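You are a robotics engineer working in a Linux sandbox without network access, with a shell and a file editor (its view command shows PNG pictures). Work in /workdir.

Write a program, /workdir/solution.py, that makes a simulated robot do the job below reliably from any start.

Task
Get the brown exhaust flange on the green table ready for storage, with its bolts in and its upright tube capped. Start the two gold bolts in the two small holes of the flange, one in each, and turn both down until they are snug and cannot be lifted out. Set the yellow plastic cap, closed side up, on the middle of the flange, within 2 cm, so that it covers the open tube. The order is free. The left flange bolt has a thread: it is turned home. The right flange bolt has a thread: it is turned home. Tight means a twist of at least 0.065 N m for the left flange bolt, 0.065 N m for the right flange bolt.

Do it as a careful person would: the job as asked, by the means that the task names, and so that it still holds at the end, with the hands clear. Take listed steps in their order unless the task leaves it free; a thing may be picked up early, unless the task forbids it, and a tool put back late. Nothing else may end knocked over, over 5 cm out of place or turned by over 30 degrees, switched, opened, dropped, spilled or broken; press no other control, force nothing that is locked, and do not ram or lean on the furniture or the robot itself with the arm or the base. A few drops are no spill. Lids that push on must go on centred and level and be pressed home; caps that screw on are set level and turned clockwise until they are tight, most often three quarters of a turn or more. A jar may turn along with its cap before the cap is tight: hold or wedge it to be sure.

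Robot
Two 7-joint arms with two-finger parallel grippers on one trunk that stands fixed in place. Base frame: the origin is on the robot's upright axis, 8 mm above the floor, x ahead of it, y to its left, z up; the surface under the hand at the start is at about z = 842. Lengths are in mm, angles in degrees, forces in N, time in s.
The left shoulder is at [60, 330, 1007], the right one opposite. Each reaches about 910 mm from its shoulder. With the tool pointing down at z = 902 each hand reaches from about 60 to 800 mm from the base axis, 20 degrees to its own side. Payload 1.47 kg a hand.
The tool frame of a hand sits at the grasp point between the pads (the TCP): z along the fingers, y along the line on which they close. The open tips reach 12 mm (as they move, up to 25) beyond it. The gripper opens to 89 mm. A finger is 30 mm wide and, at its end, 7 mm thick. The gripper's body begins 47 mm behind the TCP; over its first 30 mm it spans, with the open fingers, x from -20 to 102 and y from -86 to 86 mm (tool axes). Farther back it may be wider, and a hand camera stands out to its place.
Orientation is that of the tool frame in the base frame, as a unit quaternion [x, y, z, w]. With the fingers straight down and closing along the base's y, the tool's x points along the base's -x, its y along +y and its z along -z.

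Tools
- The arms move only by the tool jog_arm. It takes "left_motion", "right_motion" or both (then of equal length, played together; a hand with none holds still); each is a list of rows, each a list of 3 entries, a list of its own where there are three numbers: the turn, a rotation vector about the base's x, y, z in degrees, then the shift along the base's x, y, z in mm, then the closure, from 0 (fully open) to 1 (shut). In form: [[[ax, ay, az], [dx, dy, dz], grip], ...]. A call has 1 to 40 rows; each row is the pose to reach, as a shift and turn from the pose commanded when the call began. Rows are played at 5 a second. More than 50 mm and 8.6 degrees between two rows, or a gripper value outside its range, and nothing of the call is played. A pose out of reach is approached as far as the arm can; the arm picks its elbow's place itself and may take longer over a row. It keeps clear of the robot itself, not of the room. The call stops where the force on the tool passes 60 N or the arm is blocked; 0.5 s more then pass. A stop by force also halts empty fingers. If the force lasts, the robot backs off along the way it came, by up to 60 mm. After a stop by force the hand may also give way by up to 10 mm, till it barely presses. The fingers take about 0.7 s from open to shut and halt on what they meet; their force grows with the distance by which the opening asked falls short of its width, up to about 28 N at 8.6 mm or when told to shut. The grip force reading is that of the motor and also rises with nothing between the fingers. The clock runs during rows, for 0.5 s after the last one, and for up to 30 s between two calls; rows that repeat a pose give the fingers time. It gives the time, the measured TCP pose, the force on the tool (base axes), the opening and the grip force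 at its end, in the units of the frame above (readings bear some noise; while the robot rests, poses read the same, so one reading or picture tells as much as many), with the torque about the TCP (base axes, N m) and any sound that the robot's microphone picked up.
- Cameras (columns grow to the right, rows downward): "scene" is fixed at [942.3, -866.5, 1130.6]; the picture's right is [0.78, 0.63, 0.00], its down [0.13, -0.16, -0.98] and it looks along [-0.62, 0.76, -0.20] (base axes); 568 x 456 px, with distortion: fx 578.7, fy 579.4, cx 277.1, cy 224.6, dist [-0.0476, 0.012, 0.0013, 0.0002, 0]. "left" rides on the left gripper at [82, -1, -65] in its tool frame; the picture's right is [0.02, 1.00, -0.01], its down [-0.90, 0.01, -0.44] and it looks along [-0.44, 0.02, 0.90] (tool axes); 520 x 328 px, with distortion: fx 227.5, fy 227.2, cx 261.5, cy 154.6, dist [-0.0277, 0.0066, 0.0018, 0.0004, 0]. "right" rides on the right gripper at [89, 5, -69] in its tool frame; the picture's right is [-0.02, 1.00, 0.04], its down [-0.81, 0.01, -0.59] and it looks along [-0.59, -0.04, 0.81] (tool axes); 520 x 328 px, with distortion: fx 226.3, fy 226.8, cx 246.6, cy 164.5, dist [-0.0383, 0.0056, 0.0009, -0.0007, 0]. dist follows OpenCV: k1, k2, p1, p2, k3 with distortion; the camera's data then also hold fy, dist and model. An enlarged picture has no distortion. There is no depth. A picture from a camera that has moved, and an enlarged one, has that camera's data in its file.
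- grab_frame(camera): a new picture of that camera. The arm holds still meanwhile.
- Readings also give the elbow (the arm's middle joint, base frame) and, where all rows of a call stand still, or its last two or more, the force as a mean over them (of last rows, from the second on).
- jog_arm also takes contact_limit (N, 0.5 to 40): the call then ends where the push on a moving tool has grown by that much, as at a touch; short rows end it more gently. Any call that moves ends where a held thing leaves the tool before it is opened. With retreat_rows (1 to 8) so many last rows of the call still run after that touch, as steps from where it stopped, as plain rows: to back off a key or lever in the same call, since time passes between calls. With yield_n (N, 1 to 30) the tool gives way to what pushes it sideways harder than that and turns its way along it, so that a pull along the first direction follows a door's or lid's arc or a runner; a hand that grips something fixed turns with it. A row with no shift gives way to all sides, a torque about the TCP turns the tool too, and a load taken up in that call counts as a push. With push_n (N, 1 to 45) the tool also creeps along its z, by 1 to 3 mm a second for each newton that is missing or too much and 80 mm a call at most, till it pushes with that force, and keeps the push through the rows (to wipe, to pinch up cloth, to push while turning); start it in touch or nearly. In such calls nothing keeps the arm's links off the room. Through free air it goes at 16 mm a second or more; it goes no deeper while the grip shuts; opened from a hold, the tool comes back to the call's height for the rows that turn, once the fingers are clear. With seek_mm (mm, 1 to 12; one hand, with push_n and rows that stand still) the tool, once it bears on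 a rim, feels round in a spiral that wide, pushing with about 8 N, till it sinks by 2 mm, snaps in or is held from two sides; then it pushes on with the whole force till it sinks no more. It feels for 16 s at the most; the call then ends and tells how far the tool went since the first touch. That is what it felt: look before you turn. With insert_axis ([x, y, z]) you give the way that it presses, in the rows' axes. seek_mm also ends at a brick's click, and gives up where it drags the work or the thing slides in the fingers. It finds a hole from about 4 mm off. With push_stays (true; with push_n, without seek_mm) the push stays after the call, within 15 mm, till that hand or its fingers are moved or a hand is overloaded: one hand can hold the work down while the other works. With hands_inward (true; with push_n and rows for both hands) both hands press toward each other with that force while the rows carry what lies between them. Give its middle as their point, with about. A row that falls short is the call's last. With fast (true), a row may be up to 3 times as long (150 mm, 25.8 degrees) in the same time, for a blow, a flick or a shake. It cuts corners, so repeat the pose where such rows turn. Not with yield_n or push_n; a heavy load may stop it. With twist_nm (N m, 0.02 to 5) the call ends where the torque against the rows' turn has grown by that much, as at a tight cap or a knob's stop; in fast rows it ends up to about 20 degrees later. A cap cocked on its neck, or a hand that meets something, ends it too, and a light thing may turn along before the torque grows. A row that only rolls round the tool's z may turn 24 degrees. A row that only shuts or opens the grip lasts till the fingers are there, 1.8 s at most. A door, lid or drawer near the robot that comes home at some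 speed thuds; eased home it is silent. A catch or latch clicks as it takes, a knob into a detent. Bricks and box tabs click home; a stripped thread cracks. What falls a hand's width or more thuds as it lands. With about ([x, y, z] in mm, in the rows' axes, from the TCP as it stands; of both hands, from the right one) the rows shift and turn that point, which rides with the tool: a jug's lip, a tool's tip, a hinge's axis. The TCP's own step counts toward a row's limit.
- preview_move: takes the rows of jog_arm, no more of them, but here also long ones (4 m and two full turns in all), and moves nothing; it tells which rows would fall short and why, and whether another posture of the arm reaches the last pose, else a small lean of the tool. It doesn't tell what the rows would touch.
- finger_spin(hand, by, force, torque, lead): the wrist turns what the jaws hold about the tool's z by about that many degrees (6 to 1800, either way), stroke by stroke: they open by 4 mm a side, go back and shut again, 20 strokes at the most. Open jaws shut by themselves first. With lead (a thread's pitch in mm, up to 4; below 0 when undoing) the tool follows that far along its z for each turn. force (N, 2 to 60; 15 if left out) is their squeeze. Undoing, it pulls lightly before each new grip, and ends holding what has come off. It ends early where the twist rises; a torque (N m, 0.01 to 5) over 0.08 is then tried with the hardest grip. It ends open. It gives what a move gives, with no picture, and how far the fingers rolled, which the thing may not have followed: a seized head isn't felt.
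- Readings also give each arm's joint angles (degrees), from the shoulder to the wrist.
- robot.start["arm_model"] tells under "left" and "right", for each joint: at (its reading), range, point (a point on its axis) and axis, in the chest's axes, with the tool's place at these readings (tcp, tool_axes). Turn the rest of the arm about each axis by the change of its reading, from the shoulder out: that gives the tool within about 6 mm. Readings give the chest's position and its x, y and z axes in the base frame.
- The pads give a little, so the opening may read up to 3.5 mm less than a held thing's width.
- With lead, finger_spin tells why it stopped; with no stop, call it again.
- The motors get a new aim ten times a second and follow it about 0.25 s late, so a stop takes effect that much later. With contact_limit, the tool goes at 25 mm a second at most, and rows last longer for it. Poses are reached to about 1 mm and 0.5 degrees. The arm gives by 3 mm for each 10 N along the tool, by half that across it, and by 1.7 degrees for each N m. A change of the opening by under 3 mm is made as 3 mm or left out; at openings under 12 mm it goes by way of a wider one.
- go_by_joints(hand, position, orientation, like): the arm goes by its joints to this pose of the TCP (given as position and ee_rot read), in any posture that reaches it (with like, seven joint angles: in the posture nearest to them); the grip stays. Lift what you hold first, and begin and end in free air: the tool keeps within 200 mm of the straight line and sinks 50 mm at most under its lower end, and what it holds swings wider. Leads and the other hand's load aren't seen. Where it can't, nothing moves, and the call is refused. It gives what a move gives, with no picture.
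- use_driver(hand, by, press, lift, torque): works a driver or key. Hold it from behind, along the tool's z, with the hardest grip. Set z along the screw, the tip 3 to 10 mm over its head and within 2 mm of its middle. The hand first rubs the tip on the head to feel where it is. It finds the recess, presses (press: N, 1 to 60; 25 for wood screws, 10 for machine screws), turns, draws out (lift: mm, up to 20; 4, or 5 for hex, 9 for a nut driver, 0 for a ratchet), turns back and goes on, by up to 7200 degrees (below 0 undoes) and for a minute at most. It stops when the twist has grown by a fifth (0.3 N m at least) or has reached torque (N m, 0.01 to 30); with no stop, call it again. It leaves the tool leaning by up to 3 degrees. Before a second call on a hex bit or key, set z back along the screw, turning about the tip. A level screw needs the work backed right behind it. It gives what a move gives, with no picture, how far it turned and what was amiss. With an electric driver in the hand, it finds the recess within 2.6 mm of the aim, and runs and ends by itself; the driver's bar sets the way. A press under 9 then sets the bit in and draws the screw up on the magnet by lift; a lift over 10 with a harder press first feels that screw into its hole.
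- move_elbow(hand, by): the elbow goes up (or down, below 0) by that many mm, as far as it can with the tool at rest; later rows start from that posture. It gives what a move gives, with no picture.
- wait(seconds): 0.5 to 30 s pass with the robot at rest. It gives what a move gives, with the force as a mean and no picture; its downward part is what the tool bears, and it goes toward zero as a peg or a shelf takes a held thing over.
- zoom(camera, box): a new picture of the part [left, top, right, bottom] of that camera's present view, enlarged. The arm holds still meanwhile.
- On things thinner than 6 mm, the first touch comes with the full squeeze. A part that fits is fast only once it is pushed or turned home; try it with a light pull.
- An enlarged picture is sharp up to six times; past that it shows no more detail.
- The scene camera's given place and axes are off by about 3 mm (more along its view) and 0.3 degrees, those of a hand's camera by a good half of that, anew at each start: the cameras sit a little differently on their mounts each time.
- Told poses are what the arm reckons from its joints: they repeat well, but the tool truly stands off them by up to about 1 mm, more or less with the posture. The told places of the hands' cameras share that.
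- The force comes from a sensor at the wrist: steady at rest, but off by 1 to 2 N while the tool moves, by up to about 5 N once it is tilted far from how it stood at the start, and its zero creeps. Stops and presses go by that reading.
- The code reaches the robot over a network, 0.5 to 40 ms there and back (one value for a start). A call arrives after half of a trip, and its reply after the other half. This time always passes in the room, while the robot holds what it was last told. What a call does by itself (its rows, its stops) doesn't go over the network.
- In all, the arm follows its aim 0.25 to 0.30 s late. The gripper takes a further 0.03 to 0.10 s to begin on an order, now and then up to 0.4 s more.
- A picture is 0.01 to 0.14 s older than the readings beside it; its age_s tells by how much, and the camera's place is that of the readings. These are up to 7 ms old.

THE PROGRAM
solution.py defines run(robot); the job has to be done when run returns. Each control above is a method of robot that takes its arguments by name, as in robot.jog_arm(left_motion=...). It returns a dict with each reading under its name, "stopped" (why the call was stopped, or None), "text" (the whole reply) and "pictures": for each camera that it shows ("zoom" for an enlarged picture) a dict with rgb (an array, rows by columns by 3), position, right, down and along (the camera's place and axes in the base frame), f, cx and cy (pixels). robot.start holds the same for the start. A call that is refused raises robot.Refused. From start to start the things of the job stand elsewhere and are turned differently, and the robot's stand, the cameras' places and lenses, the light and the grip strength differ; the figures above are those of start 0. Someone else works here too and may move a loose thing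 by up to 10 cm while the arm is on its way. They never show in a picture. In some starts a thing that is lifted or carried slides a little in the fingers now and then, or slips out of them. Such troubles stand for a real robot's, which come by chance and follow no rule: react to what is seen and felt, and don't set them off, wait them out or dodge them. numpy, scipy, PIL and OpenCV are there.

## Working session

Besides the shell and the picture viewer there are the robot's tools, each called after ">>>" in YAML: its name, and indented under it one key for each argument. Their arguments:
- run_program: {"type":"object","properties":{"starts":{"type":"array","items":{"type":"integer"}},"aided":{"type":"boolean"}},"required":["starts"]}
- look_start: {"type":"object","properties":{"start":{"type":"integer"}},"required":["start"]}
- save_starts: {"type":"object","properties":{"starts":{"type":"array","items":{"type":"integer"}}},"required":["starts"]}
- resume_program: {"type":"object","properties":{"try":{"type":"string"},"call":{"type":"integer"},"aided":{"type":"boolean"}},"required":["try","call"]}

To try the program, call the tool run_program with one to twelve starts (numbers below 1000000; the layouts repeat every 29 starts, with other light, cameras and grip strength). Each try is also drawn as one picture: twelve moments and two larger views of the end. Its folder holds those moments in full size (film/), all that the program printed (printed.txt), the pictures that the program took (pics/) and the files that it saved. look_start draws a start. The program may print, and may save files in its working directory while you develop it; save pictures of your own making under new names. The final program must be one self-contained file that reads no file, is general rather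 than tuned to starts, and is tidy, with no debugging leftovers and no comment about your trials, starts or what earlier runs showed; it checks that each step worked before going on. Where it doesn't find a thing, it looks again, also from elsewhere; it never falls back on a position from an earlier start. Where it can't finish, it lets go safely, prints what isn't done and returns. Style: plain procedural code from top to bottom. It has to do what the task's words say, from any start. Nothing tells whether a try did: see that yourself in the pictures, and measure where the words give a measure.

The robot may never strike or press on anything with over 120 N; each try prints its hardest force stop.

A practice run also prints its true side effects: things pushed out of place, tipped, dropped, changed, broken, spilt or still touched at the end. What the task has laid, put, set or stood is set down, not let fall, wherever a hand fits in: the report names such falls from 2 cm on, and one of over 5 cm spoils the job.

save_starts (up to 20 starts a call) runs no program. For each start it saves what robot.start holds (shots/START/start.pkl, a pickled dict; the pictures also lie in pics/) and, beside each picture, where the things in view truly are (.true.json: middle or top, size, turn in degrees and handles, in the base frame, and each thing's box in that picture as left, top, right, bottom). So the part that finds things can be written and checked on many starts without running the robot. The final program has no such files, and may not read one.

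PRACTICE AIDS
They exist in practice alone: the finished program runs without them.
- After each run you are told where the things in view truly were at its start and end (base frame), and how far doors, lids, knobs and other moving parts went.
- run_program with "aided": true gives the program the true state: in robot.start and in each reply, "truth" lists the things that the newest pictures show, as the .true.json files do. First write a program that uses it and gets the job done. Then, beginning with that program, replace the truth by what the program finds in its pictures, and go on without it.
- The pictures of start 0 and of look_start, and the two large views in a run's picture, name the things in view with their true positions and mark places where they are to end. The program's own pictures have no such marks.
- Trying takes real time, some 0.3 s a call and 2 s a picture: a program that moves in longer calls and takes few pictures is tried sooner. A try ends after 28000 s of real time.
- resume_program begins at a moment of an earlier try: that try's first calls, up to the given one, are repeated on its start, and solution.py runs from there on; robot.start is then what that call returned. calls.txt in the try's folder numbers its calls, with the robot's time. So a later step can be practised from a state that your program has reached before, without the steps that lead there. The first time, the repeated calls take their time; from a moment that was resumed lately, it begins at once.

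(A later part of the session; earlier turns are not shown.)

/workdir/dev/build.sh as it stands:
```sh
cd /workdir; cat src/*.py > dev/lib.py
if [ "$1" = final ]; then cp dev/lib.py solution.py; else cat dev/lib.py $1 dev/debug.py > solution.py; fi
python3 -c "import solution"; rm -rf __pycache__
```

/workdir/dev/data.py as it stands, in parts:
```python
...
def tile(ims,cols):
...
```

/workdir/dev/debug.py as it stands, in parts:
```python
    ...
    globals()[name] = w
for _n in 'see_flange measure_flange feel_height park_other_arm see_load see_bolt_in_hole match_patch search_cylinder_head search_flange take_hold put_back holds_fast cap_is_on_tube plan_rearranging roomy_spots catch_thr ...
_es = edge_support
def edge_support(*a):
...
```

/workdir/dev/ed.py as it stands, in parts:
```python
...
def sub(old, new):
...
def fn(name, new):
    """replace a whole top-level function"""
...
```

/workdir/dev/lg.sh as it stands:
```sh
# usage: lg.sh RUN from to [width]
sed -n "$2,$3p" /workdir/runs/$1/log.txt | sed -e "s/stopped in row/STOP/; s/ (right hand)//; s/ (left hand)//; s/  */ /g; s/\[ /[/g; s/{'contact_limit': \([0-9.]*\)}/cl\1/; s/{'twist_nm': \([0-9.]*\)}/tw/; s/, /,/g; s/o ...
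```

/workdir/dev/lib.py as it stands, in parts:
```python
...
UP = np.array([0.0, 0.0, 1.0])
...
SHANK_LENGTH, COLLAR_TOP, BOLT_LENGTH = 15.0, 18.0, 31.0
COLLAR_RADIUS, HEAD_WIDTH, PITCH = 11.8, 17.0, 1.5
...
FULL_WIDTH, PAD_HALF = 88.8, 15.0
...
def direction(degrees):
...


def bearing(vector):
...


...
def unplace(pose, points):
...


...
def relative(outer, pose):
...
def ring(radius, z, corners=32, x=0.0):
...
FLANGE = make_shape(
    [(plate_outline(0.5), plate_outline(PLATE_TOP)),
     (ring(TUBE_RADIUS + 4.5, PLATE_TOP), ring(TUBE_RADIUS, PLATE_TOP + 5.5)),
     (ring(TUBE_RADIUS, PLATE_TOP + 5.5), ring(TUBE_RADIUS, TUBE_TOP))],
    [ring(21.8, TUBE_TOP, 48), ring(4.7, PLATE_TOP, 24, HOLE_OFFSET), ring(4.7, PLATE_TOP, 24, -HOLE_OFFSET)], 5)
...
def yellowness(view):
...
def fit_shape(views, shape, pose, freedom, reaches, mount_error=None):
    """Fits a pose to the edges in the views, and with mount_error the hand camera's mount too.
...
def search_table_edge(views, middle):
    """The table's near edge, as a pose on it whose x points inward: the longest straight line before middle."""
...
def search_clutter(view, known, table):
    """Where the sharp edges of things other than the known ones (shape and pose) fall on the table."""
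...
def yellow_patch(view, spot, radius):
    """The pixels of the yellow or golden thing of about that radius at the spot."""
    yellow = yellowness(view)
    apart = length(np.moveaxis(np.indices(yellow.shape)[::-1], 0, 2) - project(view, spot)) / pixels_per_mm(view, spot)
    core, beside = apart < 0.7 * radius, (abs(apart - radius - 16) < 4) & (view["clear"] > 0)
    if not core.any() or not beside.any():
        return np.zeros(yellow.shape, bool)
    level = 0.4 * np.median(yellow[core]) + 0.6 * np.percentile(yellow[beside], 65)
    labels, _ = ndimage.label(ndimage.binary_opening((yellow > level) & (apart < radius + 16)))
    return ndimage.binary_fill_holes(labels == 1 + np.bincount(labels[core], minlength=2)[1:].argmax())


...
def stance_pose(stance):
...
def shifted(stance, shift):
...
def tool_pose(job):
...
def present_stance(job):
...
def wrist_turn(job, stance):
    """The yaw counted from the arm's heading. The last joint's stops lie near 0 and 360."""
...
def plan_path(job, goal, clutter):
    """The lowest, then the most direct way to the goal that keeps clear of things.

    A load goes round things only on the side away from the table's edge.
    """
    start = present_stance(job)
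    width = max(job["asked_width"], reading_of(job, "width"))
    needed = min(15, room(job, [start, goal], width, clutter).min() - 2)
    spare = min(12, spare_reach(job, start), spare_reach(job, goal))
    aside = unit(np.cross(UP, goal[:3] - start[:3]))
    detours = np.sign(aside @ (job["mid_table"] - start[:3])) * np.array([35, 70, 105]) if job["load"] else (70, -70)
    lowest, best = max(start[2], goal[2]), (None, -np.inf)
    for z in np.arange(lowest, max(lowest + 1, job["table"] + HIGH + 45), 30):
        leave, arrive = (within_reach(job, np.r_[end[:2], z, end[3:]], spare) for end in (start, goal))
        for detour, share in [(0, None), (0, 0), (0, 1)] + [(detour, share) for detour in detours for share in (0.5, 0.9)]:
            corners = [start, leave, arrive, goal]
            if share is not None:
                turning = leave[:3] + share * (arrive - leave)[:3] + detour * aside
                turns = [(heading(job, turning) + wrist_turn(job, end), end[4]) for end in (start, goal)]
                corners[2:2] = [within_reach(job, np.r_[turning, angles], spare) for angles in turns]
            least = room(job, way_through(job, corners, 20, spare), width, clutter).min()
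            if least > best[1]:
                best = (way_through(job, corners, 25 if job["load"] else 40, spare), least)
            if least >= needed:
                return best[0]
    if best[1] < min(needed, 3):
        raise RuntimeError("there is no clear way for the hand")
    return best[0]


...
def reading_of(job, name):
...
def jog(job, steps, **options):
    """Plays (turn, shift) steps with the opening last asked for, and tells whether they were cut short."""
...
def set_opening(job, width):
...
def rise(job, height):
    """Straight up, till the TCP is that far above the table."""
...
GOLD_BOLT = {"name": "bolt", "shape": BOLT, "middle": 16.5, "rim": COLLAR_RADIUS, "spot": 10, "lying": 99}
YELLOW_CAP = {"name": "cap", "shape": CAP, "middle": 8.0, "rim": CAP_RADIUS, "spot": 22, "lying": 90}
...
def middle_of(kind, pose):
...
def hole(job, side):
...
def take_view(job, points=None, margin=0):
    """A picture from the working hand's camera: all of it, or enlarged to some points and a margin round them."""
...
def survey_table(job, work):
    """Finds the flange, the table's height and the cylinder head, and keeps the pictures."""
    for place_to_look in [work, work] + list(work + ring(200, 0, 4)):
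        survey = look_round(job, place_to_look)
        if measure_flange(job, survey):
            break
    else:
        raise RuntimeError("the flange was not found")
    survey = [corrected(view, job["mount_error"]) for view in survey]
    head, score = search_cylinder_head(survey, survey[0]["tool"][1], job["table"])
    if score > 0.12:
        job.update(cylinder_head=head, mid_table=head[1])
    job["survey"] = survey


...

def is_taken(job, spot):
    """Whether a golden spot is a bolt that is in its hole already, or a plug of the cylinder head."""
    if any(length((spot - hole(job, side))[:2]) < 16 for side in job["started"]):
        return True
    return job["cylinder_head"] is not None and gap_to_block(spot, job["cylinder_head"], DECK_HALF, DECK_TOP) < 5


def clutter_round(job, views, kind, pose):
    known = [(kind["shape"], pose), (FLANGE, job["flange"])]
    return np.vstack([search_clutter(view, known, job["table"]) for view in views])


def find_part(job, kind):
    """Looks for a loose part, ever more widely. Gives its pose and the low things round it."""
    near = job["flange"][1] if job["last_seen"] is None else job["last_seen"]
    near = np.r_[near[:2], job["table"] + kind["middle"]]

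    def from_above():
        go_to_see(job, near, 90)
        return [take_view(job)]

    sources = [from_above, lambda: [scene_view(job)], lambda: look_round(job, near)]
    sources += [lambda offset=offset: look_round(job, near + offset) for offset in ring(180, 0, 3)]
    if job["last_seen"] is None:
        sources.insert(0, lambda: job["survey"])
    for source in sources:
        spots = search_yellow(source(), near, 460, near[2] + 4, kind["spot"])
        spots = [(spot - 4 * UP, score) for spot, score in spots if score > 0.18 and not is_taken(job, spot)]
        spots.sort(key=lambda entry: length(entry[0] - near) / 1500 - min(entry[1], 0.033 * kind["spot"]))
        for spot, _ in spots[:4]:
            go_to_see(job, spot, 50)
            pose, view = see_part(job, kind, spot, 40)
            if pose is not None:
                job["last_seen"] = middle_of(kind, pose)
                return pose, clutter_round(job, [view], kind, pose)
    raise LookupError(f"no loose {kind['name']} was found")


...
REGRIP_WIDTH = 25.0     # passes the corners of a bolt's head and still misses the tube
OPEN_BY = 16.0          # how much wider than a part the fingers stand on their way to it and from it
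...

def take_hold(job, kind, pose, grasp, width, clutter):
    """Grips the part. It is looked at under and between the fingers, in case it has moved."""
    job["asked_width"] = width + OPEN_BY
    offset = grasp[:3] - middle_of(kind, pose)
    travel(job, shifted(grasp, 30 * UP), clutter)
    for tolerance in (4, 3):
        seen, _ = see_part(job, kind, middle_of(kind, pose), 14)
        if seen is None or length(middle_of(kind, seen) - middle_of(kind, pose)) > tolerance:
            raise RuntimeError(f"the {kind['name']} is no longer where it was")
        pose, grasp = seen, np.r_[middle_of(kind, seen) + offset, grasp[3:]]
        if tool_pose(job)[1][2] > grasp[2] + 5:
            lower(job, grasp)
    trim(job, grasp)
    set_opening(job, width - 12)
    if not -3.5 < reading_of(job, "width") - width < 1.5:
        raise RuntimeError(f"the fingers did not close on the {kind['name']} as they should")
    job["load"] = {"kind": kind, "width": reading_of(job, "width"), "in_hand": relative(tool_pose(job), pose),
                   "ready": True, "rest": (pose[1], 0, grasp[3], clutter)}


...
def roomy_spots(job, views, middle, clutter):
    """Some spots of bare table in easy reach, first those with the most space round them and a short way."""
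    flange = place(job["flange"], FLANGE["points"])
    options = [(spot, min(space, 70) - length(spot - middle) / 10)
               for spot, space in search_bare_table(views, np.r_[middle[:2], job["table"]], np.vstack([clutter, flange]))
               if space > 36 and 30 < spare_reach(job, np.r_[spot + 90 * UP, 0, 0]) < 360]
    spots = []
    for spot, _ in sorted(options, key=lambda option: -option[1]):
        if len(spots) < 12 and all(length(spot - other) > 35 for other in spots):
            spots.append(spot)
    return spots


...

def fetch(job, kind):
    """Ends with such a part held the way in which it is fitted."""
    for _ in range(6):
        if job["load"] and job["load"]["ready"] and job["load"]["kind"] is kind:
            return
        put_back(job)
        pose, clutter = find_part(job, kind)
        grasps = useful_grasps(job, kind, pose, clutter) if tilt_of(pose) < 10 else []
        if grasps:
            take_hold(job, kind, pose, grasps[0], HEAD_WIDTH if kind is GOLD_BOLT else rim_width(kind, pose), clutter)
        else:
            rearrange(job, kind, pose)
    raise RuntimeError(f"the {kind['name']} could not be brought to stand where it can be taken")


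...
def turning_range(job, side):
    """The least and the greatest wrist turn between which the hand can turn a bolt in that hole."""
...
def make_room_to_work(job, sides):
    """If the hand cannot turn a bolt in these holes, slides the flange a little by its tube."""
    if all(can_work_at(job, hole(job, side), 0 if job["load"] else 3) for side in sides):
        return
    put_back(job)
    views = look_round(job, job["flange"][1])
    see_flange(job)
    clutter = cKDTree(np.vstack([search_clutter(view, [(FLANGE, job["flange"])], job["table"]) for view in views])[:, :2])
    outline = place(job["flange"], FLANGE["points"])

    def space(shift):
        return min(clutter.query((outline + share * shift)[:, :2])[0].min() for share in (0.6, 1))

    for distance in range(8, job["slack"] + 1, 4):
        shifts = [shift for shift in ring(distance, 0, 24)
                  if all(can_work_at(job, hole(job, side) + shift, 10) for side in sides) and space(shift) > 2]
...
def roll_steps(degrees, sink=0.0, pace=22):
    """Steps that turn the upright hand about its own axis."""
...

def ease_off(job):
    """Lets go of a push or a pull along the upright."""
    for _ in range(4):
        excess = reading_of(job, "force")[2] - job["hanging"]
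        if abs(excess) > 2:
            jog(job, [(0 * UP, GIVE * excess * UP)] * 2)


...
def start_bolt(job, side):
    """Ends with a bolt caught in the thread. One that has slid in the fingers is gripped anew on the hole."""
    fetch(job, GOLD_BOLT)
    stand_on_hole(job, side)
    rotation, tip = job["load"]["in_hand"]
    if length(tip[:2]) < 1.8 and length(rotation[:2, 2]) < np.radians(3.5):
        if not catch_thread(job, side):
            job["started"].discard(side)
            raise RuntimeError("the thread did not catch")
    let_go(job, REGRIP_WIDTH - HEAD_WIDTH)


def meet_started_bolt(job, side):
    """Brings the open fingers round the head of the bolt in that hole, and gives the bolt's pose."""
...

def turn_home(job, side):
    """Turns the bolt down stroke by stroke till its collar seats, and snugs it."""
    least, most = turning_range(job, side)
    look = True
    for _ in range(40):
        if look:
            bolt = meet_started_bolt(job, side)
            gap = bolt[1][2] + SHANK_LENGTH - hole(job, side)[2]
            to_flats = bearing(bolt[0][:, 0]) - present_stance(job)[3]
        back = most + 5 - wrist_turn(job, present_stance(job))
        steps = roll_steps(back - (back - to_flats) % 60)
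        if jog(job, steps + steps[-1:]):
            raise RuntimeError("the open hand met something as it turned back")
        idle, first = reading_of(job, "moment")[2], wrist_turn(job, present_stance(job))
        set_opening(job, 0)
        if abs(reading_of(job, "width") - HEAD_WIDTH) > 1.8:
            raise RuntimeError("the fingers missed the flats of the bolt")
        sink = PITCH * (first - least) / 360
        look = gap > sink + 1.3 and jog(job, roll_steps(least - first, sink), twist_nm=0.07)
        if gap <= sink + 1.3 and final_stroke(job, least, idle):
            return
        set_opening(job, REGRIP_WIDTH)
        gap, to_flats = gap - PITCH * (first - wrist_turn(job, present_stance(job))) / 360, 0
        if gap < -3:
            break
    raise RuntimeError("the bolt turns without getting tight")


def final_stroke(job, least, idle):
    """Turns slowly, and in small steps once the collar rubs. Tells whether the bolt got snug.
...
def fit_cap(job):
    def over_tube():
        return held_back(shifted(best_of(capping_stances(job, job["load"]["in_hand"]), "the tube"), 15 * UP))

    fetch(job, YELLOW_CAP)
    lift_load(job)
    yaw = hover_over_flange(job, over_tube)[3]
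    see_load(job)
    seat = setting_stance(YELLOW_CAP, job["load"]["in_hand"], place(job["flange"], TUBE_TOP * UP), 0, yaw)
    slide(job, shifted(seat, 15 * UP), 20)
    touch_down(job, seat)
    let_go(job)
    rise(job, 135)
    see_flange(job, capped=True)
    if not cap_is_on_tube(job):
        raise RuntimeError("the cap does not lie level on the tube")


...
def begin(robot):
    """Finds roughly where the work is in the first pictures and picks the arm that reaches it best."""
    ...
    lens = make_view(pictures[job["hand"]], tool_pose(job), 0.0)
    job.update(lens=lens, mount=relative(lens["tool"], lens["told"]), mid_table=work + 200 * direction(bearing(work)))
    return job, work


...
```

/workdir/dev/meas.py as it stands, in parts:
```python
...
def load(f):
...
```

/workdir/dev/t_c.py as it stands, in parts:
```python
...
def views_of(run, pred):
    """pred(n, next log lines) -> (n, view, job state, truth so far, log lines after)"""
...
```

View /workdir/dev/v.png

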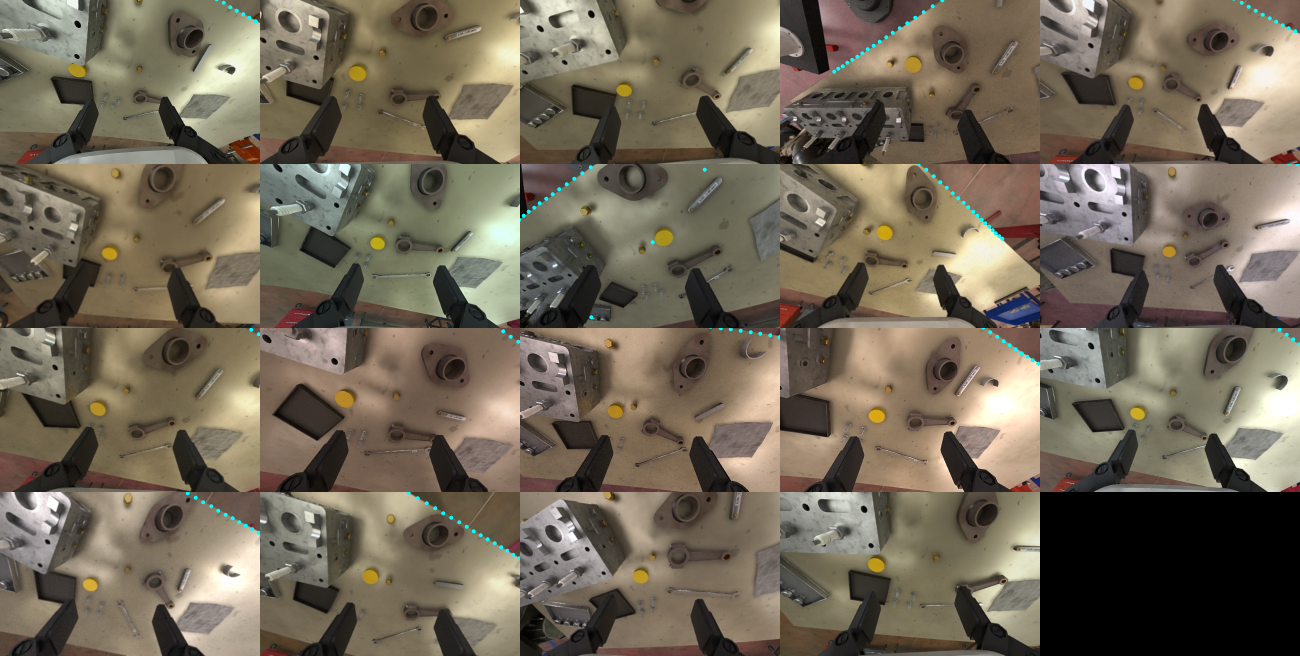

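```bash
cd /workdir && cd dev && python3 - <<'E'
from ed import *
sub('np.sign(aside @ (job["mid_table"] - start[:3]))','np.sign(aside @ job["edge"][0][:, 0])')
sub('''    if score > 0.12:
        job.update(cylinder_head=head, mid_table=head[1])
    job["survey"] = survey
''','''    job.update(cylinder_head=head if score > 0.12 else None, edge=search_table_edge(survey, job["flange"][1]), survey=survey)
''')
sub('''Finds the flange, the table's height and the cylinder head''','''Finds the flange, the table's height and edge and the cylinder head''')
sub(', mid_table=work + 200 * direction(bearing(work)))',')')
fn('clutter_round','''
def from_edge(job, points):
    return unplace(job["edge"], points)[..., 0]


def clutter_in(job, views, *known):
    """Points where things stand on the table, other than the flange and the known ones."""
    points = np.vstack([search_clutter(view, [(FLANGE, job["flange"]), *known], job["table"]) for view in views])
    return points[from_edge(job, points) > 10]
''')
sub('clutter_round(job, [view], kind, pose)','clutter_in(job, [view], (kind["shape"], pose))')
sub('clutter_round(job, views, kind, pose)','clutter_in(job, views, (kind["shape"], pose))')
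sub('''cKDTree(np.vstack([search_clutter(view, [(FLANGE, job["flange"])], job["table"]) for view in views])[:, :2])''','cKDTree(clutter_in(job, views)[:, :2])')
sub('''        return min(clutter.query((outline + share * shift)[:, :2])[0].min() for share in (0.6, 1))
''','''        swept = np.vstack([outline + 0.6 * shift, outline + shift])
        return min(clutter.query(swept[:, :2])[0].min(), from_edge(job, job["flange"][1] + shift) - 50)
''')
sub('''               if space > 36 and 30 <''','''               if space > 36 and from_edge(job, spot) > 60 and 30 <''')
sub('''    level = 0.4 * np.median(yellow[core]) + 0.6 * np.percentile(yellow[beside], 65)
    labels, _ = ndimage.label(ndimage.binary_opening((yellow > level) & (apart < radius + 16)))
''','''    own = np.median(yellow[core])
    level = max(0.4 * own + 0.6 * np.percentile(yellow[beside], 65), own - 0.8)
    labels, _ = ndimage.label(ndimage.binary_opening((yellow > level) & (yellow < own + 0.5) & (apart < radius + 16)))
''')
fn('take_hold','''
def take_hold(job, kind, pose, grasp, width, clutter):
    """Grips the part. It is looked at under and between the fingers, in case it has moved."""
    job["asked_width"] = width + OPEN_BY
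    travel(job, shifted(grasp, 30 * UP), clutter)
    for go in (lower, trim):
        seen = see_part_again(job, kind, pose)
        pose, grasp = seen, shifted(grasp, middle_of(kind, seen) - middle_of(kind, pose))
        go(job, grasp)
    set_opening(job, width - 12)
    if not -3.5 < reading_of(job, "width") - width < 1.5:
        raise RuntimeError(f"the fingers did not close on the {kind['name']} as they should")
    job["load"] = {"kind": kind, "width": reading_of(job, "width"), "in_hand": relative(tool_pose(job), pose),
                   "ready": True, "rest": (pose[1], 0, grasp[3], clutter)}
''')
sub('''def is_taken(job, spot):''','''def see_part_again(job, kind, pose):
    """The pose of a part, measured anew from close by."""
    view = take_view(job, middle_of(kind, pose), kind["rim"] + 14)
    fits = [fit_shape([view], kind["shape"], (pose[0], pose[1] + shift), [3, 3, 0, 0, 0, 5, 0], [2, 1.5, 1, 0.6, 0.3, 0.2])
            for shift in [0 * UP, *ring(2.5, 0, 4)]]
    pose = max(fits, key=lambda fit: edge_support(view, kind["shape"], fit))
    if edge_support(view, kind["shape"], pose) < 0.55:
        raise RuntimeError(f"the {kind['name']} is no longer where it was")
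    return pose


def is_taken(job, spot):''')
sub('def find_part(job, kind):','def find_part(job, kind, target):')
sub('near = job["flange"][1] if job["last_seen"] is None else job["last_seen"]','near = target if job["last_seen"] is None else job["last_seen"]')
sub('def fetch(job, kind):\n    """Ends with such a part held','def fetch(job, kind, target):\n    """Ends with such a part from near the target held')
sub('find_part(job, kind)\n','find_part(job, kind, target)\n')
sub('fetch(job, GOLD_BOLT)','fetch(job, GOLD_BOLT, 2 * hole(job, side) - hole(job, -side))')
sub('fetch(job, YELLOW_CAP)','fetch(job, YELLOW_CAP, job["flange"][1])')
fn('turn_home','''
def regrip(job, most, to_flats):
    """Turns the open hand back as far as it may and grips the head's flats. Gives the torque reading without load."""
    back = most + 5 - wrist_turn(job, present_stance(job))
    steps = roll_steps(back - (back - to_flats) % 60)
    if jog(job, steps + steps[-1:]):
        raise RuntimeError("the open hand met something as it turned back")
    idle = reading_of(job, "moment")[2]
    set_opening(job, 0)
    if abs(reading_of(job, "width") - HEAD_WIDTH) > 1.8:
        raise RuntimeError("the fingers missed the flats of the bolt")
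    return idle


def turn_home(job, side):
    """Runs the bolt down in quick strokes till its collar is near the plate, and snugs it in slow ones."""
    least, most = turning_range(job, side)
    for _ in range(12):
        bolt = meet_started_bolt(job, side)
        gap = bolt[1][2] + SHANK_LENGTH - hole(job, side)[2]
        idle = regrip(job, most, bearing(bolt[0][:, 0]) - present_stance(job)[3])
        for _ in range(40):
            stroke = wrist_turn(job, present_stance(job)) - least
            gap -= PITCH * stroke / 360
            if gap < 1.3 or jog(job, roll_steps(-stroke, PITCH * stroke / 360), twist_nm=0.07):
                break
            set_opening(job, REGRIP_WIDTH)
            idle = regrip(job, most, 0)
        snug = gap < 1.3 and final_stroke(job, least, idle)
        set_opening(job, REGRIP_WIDTH)
        if snug:
            return
    raise RuntimeError("the bolt turns without getting tight")
''')
sub('''    ease_off(job)
    set_opening(job, REGRIP_WIDTH)
    return max(twists)''','''    ease_off(job)
    return max(twists)''')
E
cd .. && sed -i 's/take_hold put_back holds_fast cap_is/take_hold see_part_again holds_fast cap_is/; s/ make_room_to_work fit_bolt/ fit_bolt/' dev/debug.py
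cat > dev/x_drop.py <<'E'


_travel, _dropped = travel, {}
def travel(job, goal, clutter=()):
    ld = job["load"]
    key = ld and (ld["kind"]["name"], len(job["started"]))
    if ld and ld["ready"] and key not in _dropped:
        _dropped[key] = 1
        rng = np.random.default_rng(int(abs(job["table"] * 1000)) + len(_dropped))
        way = plan_path(job, goal, clutter); way = way[:rng.integers(max(1, len(way) // 3), len(way)) + 1]
        rotation, position = tool_pose(job)
        shut = 1 - job["asked_width"] / FULL_WIDTH; opened = 1 - (ld["width"] + 8) / FULL_WIDTH
        rows = [[Rotation.from_matrix(stance_pose(s)[0] @ rotation.T).as_rotvec(degrees=True).tolist(), (s[:3] - position).tolist(), shut if i < len(way) - 2 else opened] for i, s in enumerate(way)]
        job["reading"] = job["robot"].jog_arm(**{job["hand"] + "_motion": rows})
        job.update(load=None, last_seen=tool_pose(job)[1], asked_width=ld["width"] + 8)
        raise RuntimeError("TEST DROP slipped")
    _travel(job, goal, clutter)
def fit_bolt(job, side):
    make_room_to_work(job, {1, -1} - job["started"] | {side})
    start_bolt(job, side)
    rise(job, 100)
E
sh dev/build.sh dev/x_drop.py
```

```text
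(no output)
```

>>> run_program:
  starts: [20,23,24,25]
  aided: true

```text
start 20: the program ran to its end; ended at 226 s after 200 calls; force stops 0; side effects: none; picture: runs/017_start20/film.png
truly, at the start (base frame, mm): exhaust flange middle [549.0, -116.0, 881.0], turned 75.0 degrees; reservoir cap middle [630.0, -327.0, 861.0], turned -56.0 degrees; third spark plug middle [475.0, -506.0, 991.0], turned 59.0 degrees; fourth spark plug middle [522.0, -427.0, 991.0], turned 59.0 degrees; second spark plug middle [428.0, -585.0, 991.0], turned 59.0 degrees; cylinder head middle [417.0, -525.0, 916.0], turned 59.0 degrees; first spark plug middle [381.0, -664.0, 991.0], turned 59.0 degrees; left flange bolt middle [485.0, -213.0, 869.0], turned -40.0 degrees; bolt dish middle [654.0, -566.0, 863.0], turned 42.0 degrees; right flange bolt middle [660.0, -270.0, 869.0], turned -40.0 degrees; m-ten bolt middle [751.0, -457.0, 872.0], turned 69.0 degrees; bucket tappet middle [589.0, -744.0, 869.0], turned 61.0 degrees; m-ten bolt middle [784.0, -424.0, 872.0], turned 96.0 degrees; m-ten bolt middle [786.0, -508.0, 872.0], turned 72.0 degrees; tappet tray middle [517.0, -784.0, 864.0], turned 63.0 degrees; bucket tappet middle [570.0, -787.0, 869.0], turned 64.0 degrees
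truly, at the end (base frame, mm): exhaust flange middle [549.0, -118.0, 881.0], turned 75.0 degrees; reservoir cap middle [607.0, -170.0, 871.0], turned -65.0 degrees; right flange bolt middle [535.0, -173.0, 888.0], turned 104.0 degrees; left flange bolt middle [573.0, -179.0, 865.0], turned -48.0 degrees; feeler gauge middle [729.0, -75.0, 859.0], turned 67.0 degrees; fourth spark plug middle [522.0, -427.0, 991.0], turned 59.0 degrees; connecting rod middle [842.0, -164.0, 864.0], turned 76.0 degrees; m-ten bolt middle [784.0, -424.0, 872.0], turned 96.0 degrees; third spark plug middle [475.0, -506.0, 991.0], turned 59.0 degrees; m-ten bolt middle [751.0, -457.0, 872.0], turned 69.0 degrees; bearing shell middle [762.0, 139.0, 863.0], turned 24.0 degrees; m-ten bolt middle [824.0, -469.0, 872.0], turned 80.0 degrees; m-ten bolt middle [786.0, -508.0, 872.0], turned 72.0 degrees; cylinder head middle [417.0, -525.0, 916.0], turned 59.0 degrees; bolt dish middle [654.0, -566.0, 863.0], turned 42.0 degrees
far bolt: TEST DROP slipped
far bolt: the bolt lies where the fingers cannot take it
cap: TEST DROP slipped
cap: the cap is no longer where it was
cap: the cap is no longer where it was
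cap: the cap is no longer where it was
cap: the cap is no longer where it was
cap: the cap is no longer where it was
cap: the cap is no longer where it was
cap: the cap is no longer where it was
cap: the cap is no longer where it was
cap: the cap is no longer where it was
cap: the cap is no longer where it was
cap: the cap is no longer where it was
not done: far bolt, cap

start 23: the program ran to its end; ended at 178 s after 137 calls; force stops 0; side effects: none; picture: runs/017_start23/film.png
truly, at the start (base frame, mm): exhaust flange middle [650.0, -116.0, 868.0], turned -42.0 degrees; reservoir cap middle [582.0, -460.0, 848.0], turned -157.0 degrees; fourth spark plug middle [493.0, -327.0, 978.0], turned 59.0 degrees; third spark plug middle [446.0, -407.0, 978.0], turned 59.0 degrees; second spark plug middle [399.0, -486.0, 978.0], turned 59.0 degrees; cylinder head middle [388.0, -426.0, 903.0], turned 59.0 degrees; left flange bolt middle [508.0, -187.0, 856.0], turned -45.0 degrees; first spark plug middle [352.0, -565.0, 978.0], turned 59.0 degrees; right flange bolt middle [678.0, -259.0, 856.0], turned -45.0 degrees; feeler gauge middle [742.0, -34.0, 846.0], turned 82.0 degrees
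truly, at the end (base frame, mm): exhaust flange middle [650.0, -116.0, 868.0], turned -43.0 degrees; reservoir cap middle [650.0, -115.0, 903.0], turned -113.0 degrees; left flange bolt middle [609.0, -77.0, 876.0], turned 110.0 degrees; right flange bolt middle [713.0, -185.0, 852.0], turned -121.0 degrees; feeler gauge middle [742.0, -34.0, 846.0], turned 82.0 degrees; fourth spark plug middle [493.0, -327.0, 978.0], turned 59.0 degrees; connecting rod middle [866.0, -172.0, 851.0], turned 9.0 degrees; bearing shell middle [853.0, 78.0, 850.0], turned 59.0 degrees; third spark plug middle [446.0, -407.0, 978.0], turned 59.0 degrees; m-ten bolt middle [776.0, -418.0, 859.0], turned 45.0 degrees; spanner middle [913.0, -296.0, 844.0], turned 20.0 degrees; m-ten bolt middle [735.0, -451.0, 859.0], turned 84.0 degrees; m-ten bolt middle [802.0, -454.0, 859.0], turned -3.0 degrees; cylinder head middle [388.0, -426.0, 903.0], turned 59.0 degrees
far bolt: TEST DROP slipped
far bolt: the bolt lies where the fingers cannot take it
cap: TEST DROP slipped
cap: the cap is no longer where it was
not done: far bolt

start 24: the program ran to its end; ended at 306 s after 246 calls; force stops 0; side effects: reservoir cap tipped; flange bolt on the floor; picture: runs/017_start24/film.png
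truly, at the start (base frame, mm): exhaust flange middle [657.0, -112.0, 883.0], turned -65.0 degrees; reservoir cap middle [805.0, -373.0, 863.0], turned 24.0 degrees; fourth spark plug middle [545.0, -400.0, 992.0], turned 63.0 degrees; third spark plug middle [503.0, -482.0, 992.0], turned 63.0 degrees; left flange bolt middle [571.0, -201.0, 871.0], turned -43.0 degrees; cylinder head middle [446.0, -504.0, 918.0], turned 63.0 degrees; second spark plug middle [461.0, -564.0, 992.0], turned 63.0 degrees; first spark plug middle [419.0, -645.0, 992.0], turned 63.0 degrees; right flange bolt middle [743.0, -265.0, 871.0], turned -43.0 degrees
truly, at the end (base frame, mm): exhaust flange middle [658.0, -112.0, 883.0], turned -65.0 degrees; reservoir cap middle [658.0, -111.0, 918.0], turned 15.0 degrees; right flange bolt middle [683.0, -163.0, 890.0], turned 160.0 degrees; feeler gauge middle [829.0, -90.0, 860.0], turned 89.0 degrees; bearing shell middle [791.0, 61.0, 865.0], turned 39.0 degrees; connecting rod middle [861.0, -201.0, 866.0], turned 63.0 degrees; fourth spark plug middle [545.0, -400.0, 992.0], turned 63.0 degrees; third spark plug middle [503.0, -482.0, 992.0], turned 63.0 degrees; m-ten bolt middle [814.0, -450.0, 873.0], turned 83.0 degrees; m-ten bolt middle [862.0, -427.0, 873.0], turned 87.0 degrees
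far bolt: TEST DROP slipped
near bolt: TEST DROP slipped
near bolt: no loose bolt was found
cap: TEST DROP slipped
not done: near bolt

start 25: the program ran to its end; ended at 1010 s after 834 calls; force stops 0; side effects: none; picture: runs/017_start25/film.png
truly, at the start (base frame, mm): exhaust flange middle [290.0, -604.0, 883.0], turned 85.0 degrees; reservoir cap middle [143.0, -870.0, 863.0], turned 75.0 degrees; fourth spark plug middle [40.0, -756.0, 992.0], turned -6.0 degrees; third spark plug middle [-52.0, -746.0, 992.0], turned -6.0 degrees; second spark plug middle [-143.0, -736.0, 992.0], turned -6.0 degrees; cylinder head middle [-93.0, -701.0, 918.0], turned -6.0 degrees; right flange bolt middle [190.0, -744.0, 871.0], turned -96.0 degrees; left flange bolt middle [139.0, -567.0, 871.0], turned -96.0 degrees; m-ten bolt middle [86.0, -923.0, 873.0], turned -66.0 degrees; m-ten bolt middle [133.0, -932.0, 873.0], turned 40.0 degrees; first spark plug middle [-234.0, -726.0, 992.0], turned -6.0 degrees; bolt dish middle [-57.0, -899.0, 865.0], turned -13.0 degrees; m-ten bolt middle [67.0, -973.0, 873.0], turned -63.0 degrees; m-ten bolt middle [124.0, -979.0, 873.0], turned -52.0 degrees; connecting rod middle [295.0, -884.0, 866.0], turned 42.0 degrees; feeler gauge middle [410.0, -748.0, 861.0], turned 61.0 degrees
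truly, at the end (base frame, mm): exhaust flange middle [290.0, -603.0, 883.0], turned 85.0 degrees; reservoir cap middle [291.0, -604.0, 918.0], turned 90.0 degrees; right flange bolt middle [295.0, -546.0, 890.0], turned 162.0 degrees; left flange bolt middle [285.0, -660.0, 890.0], turned -31.0 degrees; feeler gauge middle [410.0, -748.0, 861.0], turned 61.0 degrees; fourth spark plug middle [40.0, -756.0, 992.0], turned -6.0 degrees; connecting rod middle [295.0, -884.0, 866.0], turned 42.0 degrees; bearing shell middle [564.0, -677.0, 865.0], turned -10.0 degrees; third spark plug middle [-52.0, -746.0, 992.0], turned -6.0 degrees; m-ten bolt middle [133.0, -932.0, 873.0], turned 40.0 degrees; cylinder head middle [-93.0, -701.0, 918.0], turned -6.0 degrees; m-ten bolt middle [86.0, -923.0, 873.0], turned -66.0 degrees
far bolt: TEST DROP slipped
far bolt: the bolt is no longer where it was
far bolt: the bolt is no longer where it was
far bolt: the bolt is no longer where it was
far bolt: the bolt is no longer where it was
far bolt: the bolt is no longer where it was
far bolt: the bolt is no longer where it was
near bolt: the bolt is no longer where it was
near bolt: the bolt could not be brought to stand where it can be taken
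near bolt: TEST DROP slipped
cap: TEST DROP slipped
done
```

```bash
cd /workdir && cat > dev/ev.py <<'E'
import sys,re
L=open('/workdir/runs/'+sys.argv[1]+'/log.txt').read().split('\n'); a,b=(int(x) for x in (sys.argv[2:4] or (0,9999))); n=0; out=[]
for l in L:
    m=re.match(r'(\d+) ',l)
    if m: n=int(m[1])
    if not a<=n<=b: continue
    if re.match(r'\d+ (zoom|grab)',l):
        for q in re.finditer(r'(reser|left |right)\[(-?\d+), (-?\d+), (-?\d+)\]y(-?\d+)t(\w+)( inhand)?',l):
            if n>30 and not q[7]: out.append(f'@{n}{q[1][:3]}({q[2]},{q[3]},{q[4]})t{q[6]}')
    elif l.startswith(('> match_patch','> see_part_again','> locate')):
        q=re.findall(r'<\[([^\]]*)\] y([-\d.]+) t([\d.]+)>(?:,([\d.]+))?',l.split('=')[-1])
        out.append(l[2]+('(%d,%d,%d)'%tuple(round(float(x)) for x in q[0][0].split())+f't{float(q[0][2]):.0f} {q[0][3]}' if q else '-'))
    elif l.startswith('> plan_rearr'): out.append('PLAN'+re.sub(r'\.\d*','',re.sub(r' +',' ',l.split('=')[-1])))
    elif l.startswith('> take_hold'): out.append('HOLD')
    elif l.startswith(('! fit_','> fit_')): out.append(f'@{n}'+(l.split('(',1)[-1][1:34] if l[0]=='!' else 'OK')+'\n')
print(' '.join(out))
E
python3 dev/ev.py 017_start20 0 125; python3 dev/ev.py 017_start23 0 70; python3 dev/ev.py 017_start24 0 150; python3 dev/ev.py 017_start25 0 330
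```

```text
m(485,-214,853)t0 0.93 s(485,-214,853)t0  s(485,-214,853)t0  HOLD @43TEST DROP slipped')
 @47lef(577,-187,866)t105 m(590,-180,868)t99 0.80 @62the bolt lies where the fingers c
 m(661,-270,853)t0 0.92 s(660,-271,853)t0  s(660,-271,853)t0  HOLD @95OK
 @97rig(535,-173,888)t0 m(630,-328,854)t0 0.96 s(631,-327,854)t0  s(630,-327,854)t0  HOLD @112TEST DROP slipped')
 @115res(607,-170,871)t23 @115lef(573,-179,865)t99 m(605,-172,854)t0 0.91 @119the cap is no longer where it was
 m(604,-168,854)t0 0.91
m(678,-260,841)t0 0.92 s(677,-259,841)t0  s(677,-259,841)t0  HOLD @42TEST DROP slipped')
 @46rig(713,-185,852)t99 m(699,-179,855)t99 0.85 @61the bolt lies where the fingers c
 m(509,-187,841)t0 0.90 s(508,-188,841)t0  s(508,-188,841)t0  HOLD
m(744,-265,856)t0 0.92 s(743,-264,856)t0  s(744,-264,856)t0  HOLD @45TEST DROP slipped')
 @49rig(723,-260,867)t105 m(722,-244,871)t99 0.81 PLAN [4]  s(723,-247,871)t99  s(722,-248,871)t99  HOLD @89rig(692,-318,871)t0 m(693,-317,856)t0 0.88 s(692,-317,856)t0  s(692,-317,856)t0  HOLD @117OK
 @119rig(683,-163,890)t0 m(571,-201,856)t0 0.90 s(571,-200,856)t0  s(571,-200,856)t0  HOLD @128TEST DROP slipped')
 m(773,-368,871)t99 0.18 m(784,-355,871)t99 0.11 m(800,-350,871)t99 0.11 m(891,-141,871)t99 0.46
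m(190,-744,856)t0 0.90 s(190,-744,856)t0  s(190,-745,856)t0  HOLD @45TEST DROP slipped')
 @49rig(189,-718,867)t99 m(203,-715,871)t99 0.85 PLAN [4]  s(203,-714,871)t99  s(204,-714,871)t99  HOLD @86rig(224,-769,867)t105 m(211,-776,871)t99 0.76 PLAN [4]  s(212,-775,871)t99  s(212,-776,871)t99  HOLD @114rig(220,-786,867)t105 m(206,-788,871)t99 0.77 PLAN [4]  s(206,-787,871)t99  s(205,-787,871)t99  HOLD @150rig(217,-798,867)t105 m(204,-802,871)t99 0.75 PLAN [4]  @173the bolt is no longer where it wa
 m(203,-802,871)t99 0.74 PLAN [4]  s(203,-802,871)t99  s(205,-801,871)t99  HOLD @212rig(221,-801,867)t99 m(208,-810,871)t99 0.86 PLAN [4]  s(208,-809,871)t99  s(209,-809,871)t99  HOLD @248rig(247,-766,867)t105 m(234,-774,871)t99 0.76 PLAN [4]  @266the bolt is no longer where it wa
 m(235,-775,871)t99 0.77 PLAN [4]  @294the bolt is no longer where it wa
 m(235,-774,871)t99 0.75 PLAN [4]  @322the bolt is no longer where it wa
 m(234,-775,871)t99 0.76
```

```bash
cd /workdir && A=$(grep -n "^71 " runs/017_start25/log.txt | cut -d: -f1); sh dev/lg.sh 017_start25 $A $((A+19)) 135 | grep -v "^> take\|mov r1"; grep "> see_load" runs/017_start25/log.txt | head -6;  grep -A1 "cl3\|contact_limit': 3" runs/017_start25/log.txt | grep -o "\[[-0-9. ]*\] F" | uniq | head -14 | awk 'NR%2==1' | tr '\n' ' '; python3 dev/ev.py 017_start24 200 250
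cat > dev/t_f3.py <<'E'
from t_c import *
import sys
ims=[]
for a in sys.argv[1:]:
    r,ks=a.split(':'); ks=[int(k) for k in ks.split(',')]
    for n,v,j,T,L in views_of(r,lambda n,L:n in ks):
        im=cv2.resize(v['rgb'],(400,252)); cv2.putText(im,str(n),(5,20),0,.7,(255,255,255),2); ims.append(im)
tile(ims,3)
E
grep -o "^[0-9]* zoom" runs/017_start24/log.txt | tail -9 | tr '\n' ' '
```

```text
71 100.6 r1 [189.9 -717.9 884. -164.9 -5.1] F [0.0,-0.1,-0.1] Mz 0.0 w 39.9 
72 101.7 r1 [189.9 -717.8 884.2 -164.9 -5. ] F [-0.1,-0.2,0.2] Mz 0.01 w 23.2 
73 103.0 r3 [190.2 -717.8 926.9 -165.1 -5. ] F [0.1,-0.1,-0.4] Mz 0.0 w 23.2 
74 105.8 r11 [206.3 -748.3 927.1 -251.5 -5. ] F [-0.1,0.0,-0.4] Mz 0.01 w 23.2 
75 108.6 r11 [221.3 -775.9 904.5 30.2 -5.3] F [0.1,-0.2,-0.4] Mz 0.01 w 23.2 
76 zoom right[222,-775,887]y117t99 inhand[0.6 0.5 17.5]
> see_load = None [8.7 -0.2 10.3] axis [-43.8 2.1] sup 0.28
77 110.6 r4 cl5 [211.6 -782.3 888.3 30. -30.9] F [0.4,0.3,-0.6] Mz 0.02 w 23.2 
78 111.4 r1 [211.3 -781.9 889.3 30. -30.9] F [0.7,0.1,-0.8] Mz 0.03 w 23.2 
79 112.1 r1 [210.3 -782.3 889.2 30. -31.4] F [0.5,0.0,-0.9] Mz 0.01 w 23.2 
80 112.8 r1 [211.7 -782.3 888.5 30.1 -31.2] F [0.5,0.1,-0.6] Mz 0.01 w 23.2 
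81 115.2 r16 cl3 [211.2 -782.8 885.1 30. -30.9] F [0.9,0.3,0.1] Mz 0.03 w 23.2 ["STOP 9: the force on the tool changed by as much as wa
82 116.2 r1 [211.2 -782.8 885. 30. -30.9] F [0.8,0.1,-0.6] Mz 0.04 w 38.8 
83 117.5 r4 [211.3 -782.1 934.5 30. -30.9] F [0.6,0.2,-0.6] Mz 0.03 w 38.8 
84 118.9 r4 [210.9 -782.3 1066.7 30.1 -30.8] F [0.8,0.2,-0.9] Mz 0.02 w 38.8 
85 120.2 r4 [222.3 -776.1 1066.5 35.3 -0.4] F [0.1,-0.1,0.1] Mz 0.02 w 38.8 
86 grab_frame right right[224,-769,867]y120t105
87 121.3 r2 [224.1 -770.6 1066.1 35.2 0.4] F [0.1,-0.2,-0.2] Mz 0.01 w 38.8 
88 zoom 
> see_load  = None [ 8.7 -0.2 10.3] axis [-43.8   2.1] sup 0.28
> see_load  = None [-15.5   0.3  10.3] axis [55.6 -1.8] sup 0.34
> see_load  = None [-16.3  -0.2  11.8] axis [55.2 -1.5] sup 0.36
> see_load  = None [-17.3   0.2  10.9] axis [55.  -1.5] sup 0.30
> see_load  = None [17.  -0.1  7.3] axis [-49.7  -0.2] sup 0.49
> see_load  = None [-0.3 -0.3 46.3] axis [-0.1  0.5] sup 0.27
[ 295.9 -548.4  901.2 -222.3   -0.1] F [ 211.2 -782.8  885.1   30.   -30.9] F [ 219.6 -786.2  883.2 -179.9    4.6] F [ 214.4 -799.1  883.3 -164.9    6.6] F [ 222.9 -802.3  883.1 -149.8    6.9] F [ 235.1 -770.7  884.6   29.8  -21. ] F [ 225.2 -779.3  884.7   30.   -20.3] F m(895,-139,871)t99 0.42 @203no loose bolt was found')
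 m(806,-372,856)t0 0.98 s(805,-372,856)t0  s(805,-372,856)t0  HOLD @220TEST DROP slipped')
 @224res(594,-246,863)t180 m(595,-246,856)t0 0.98 s(595,-246,856)t0  s(594,-246,856)t0  HOLD @244res(658,-111,918)t180 m(659,-111,911)t0 0.95 @245OK

212 zoom 214 zoom 226 zoom 228 zoom 230 zoom 234 zoom 235 zoom 244 zoom 245 zoom 
```

```bash
cd /workdir && python3 dev/t_f3.py 017_start25:68,70,76,88 017_start24:226,230,235,245 017_start20:117
```

```text
(no output)
```

View /workdir/dev/v.png

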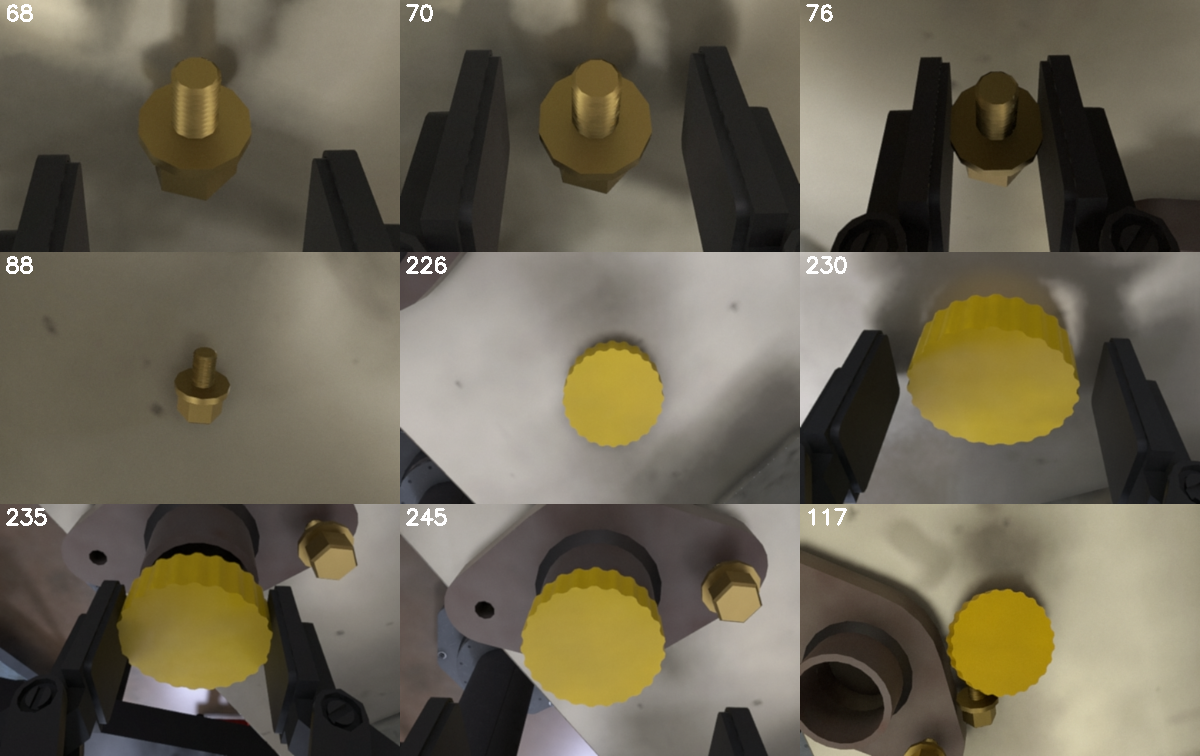

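```bash
cd /workdir && cat > dev/t_f4.py <<'E'
from t_c import *
ims=[]
for n,v,j,T,L in views_of('017_start24',lambda n,L:n in (212,214,228,230)):
    y=yellowness(v); m=y>np.percentile(y,99)-.5; c=np.argwhere(m).mean(0); h=int(np.sqrt(m.sum())*.75)
    im=cv2.getRectSubPix(v['rgb'],(2*h,2*h),(float(c[1]),float(c[0]))).astype(float)
    im=np.clip((im-np.median(v['rgb'][m],0))*3+140,0,255).astype(np.uint8)
    ims.append(cv2.resize(im,(330,330),interpolation=cv2.INTER_CUBIC))
tile(ims,4)
E
python3 dev/t_f4.py
```

```text
(no output)
```

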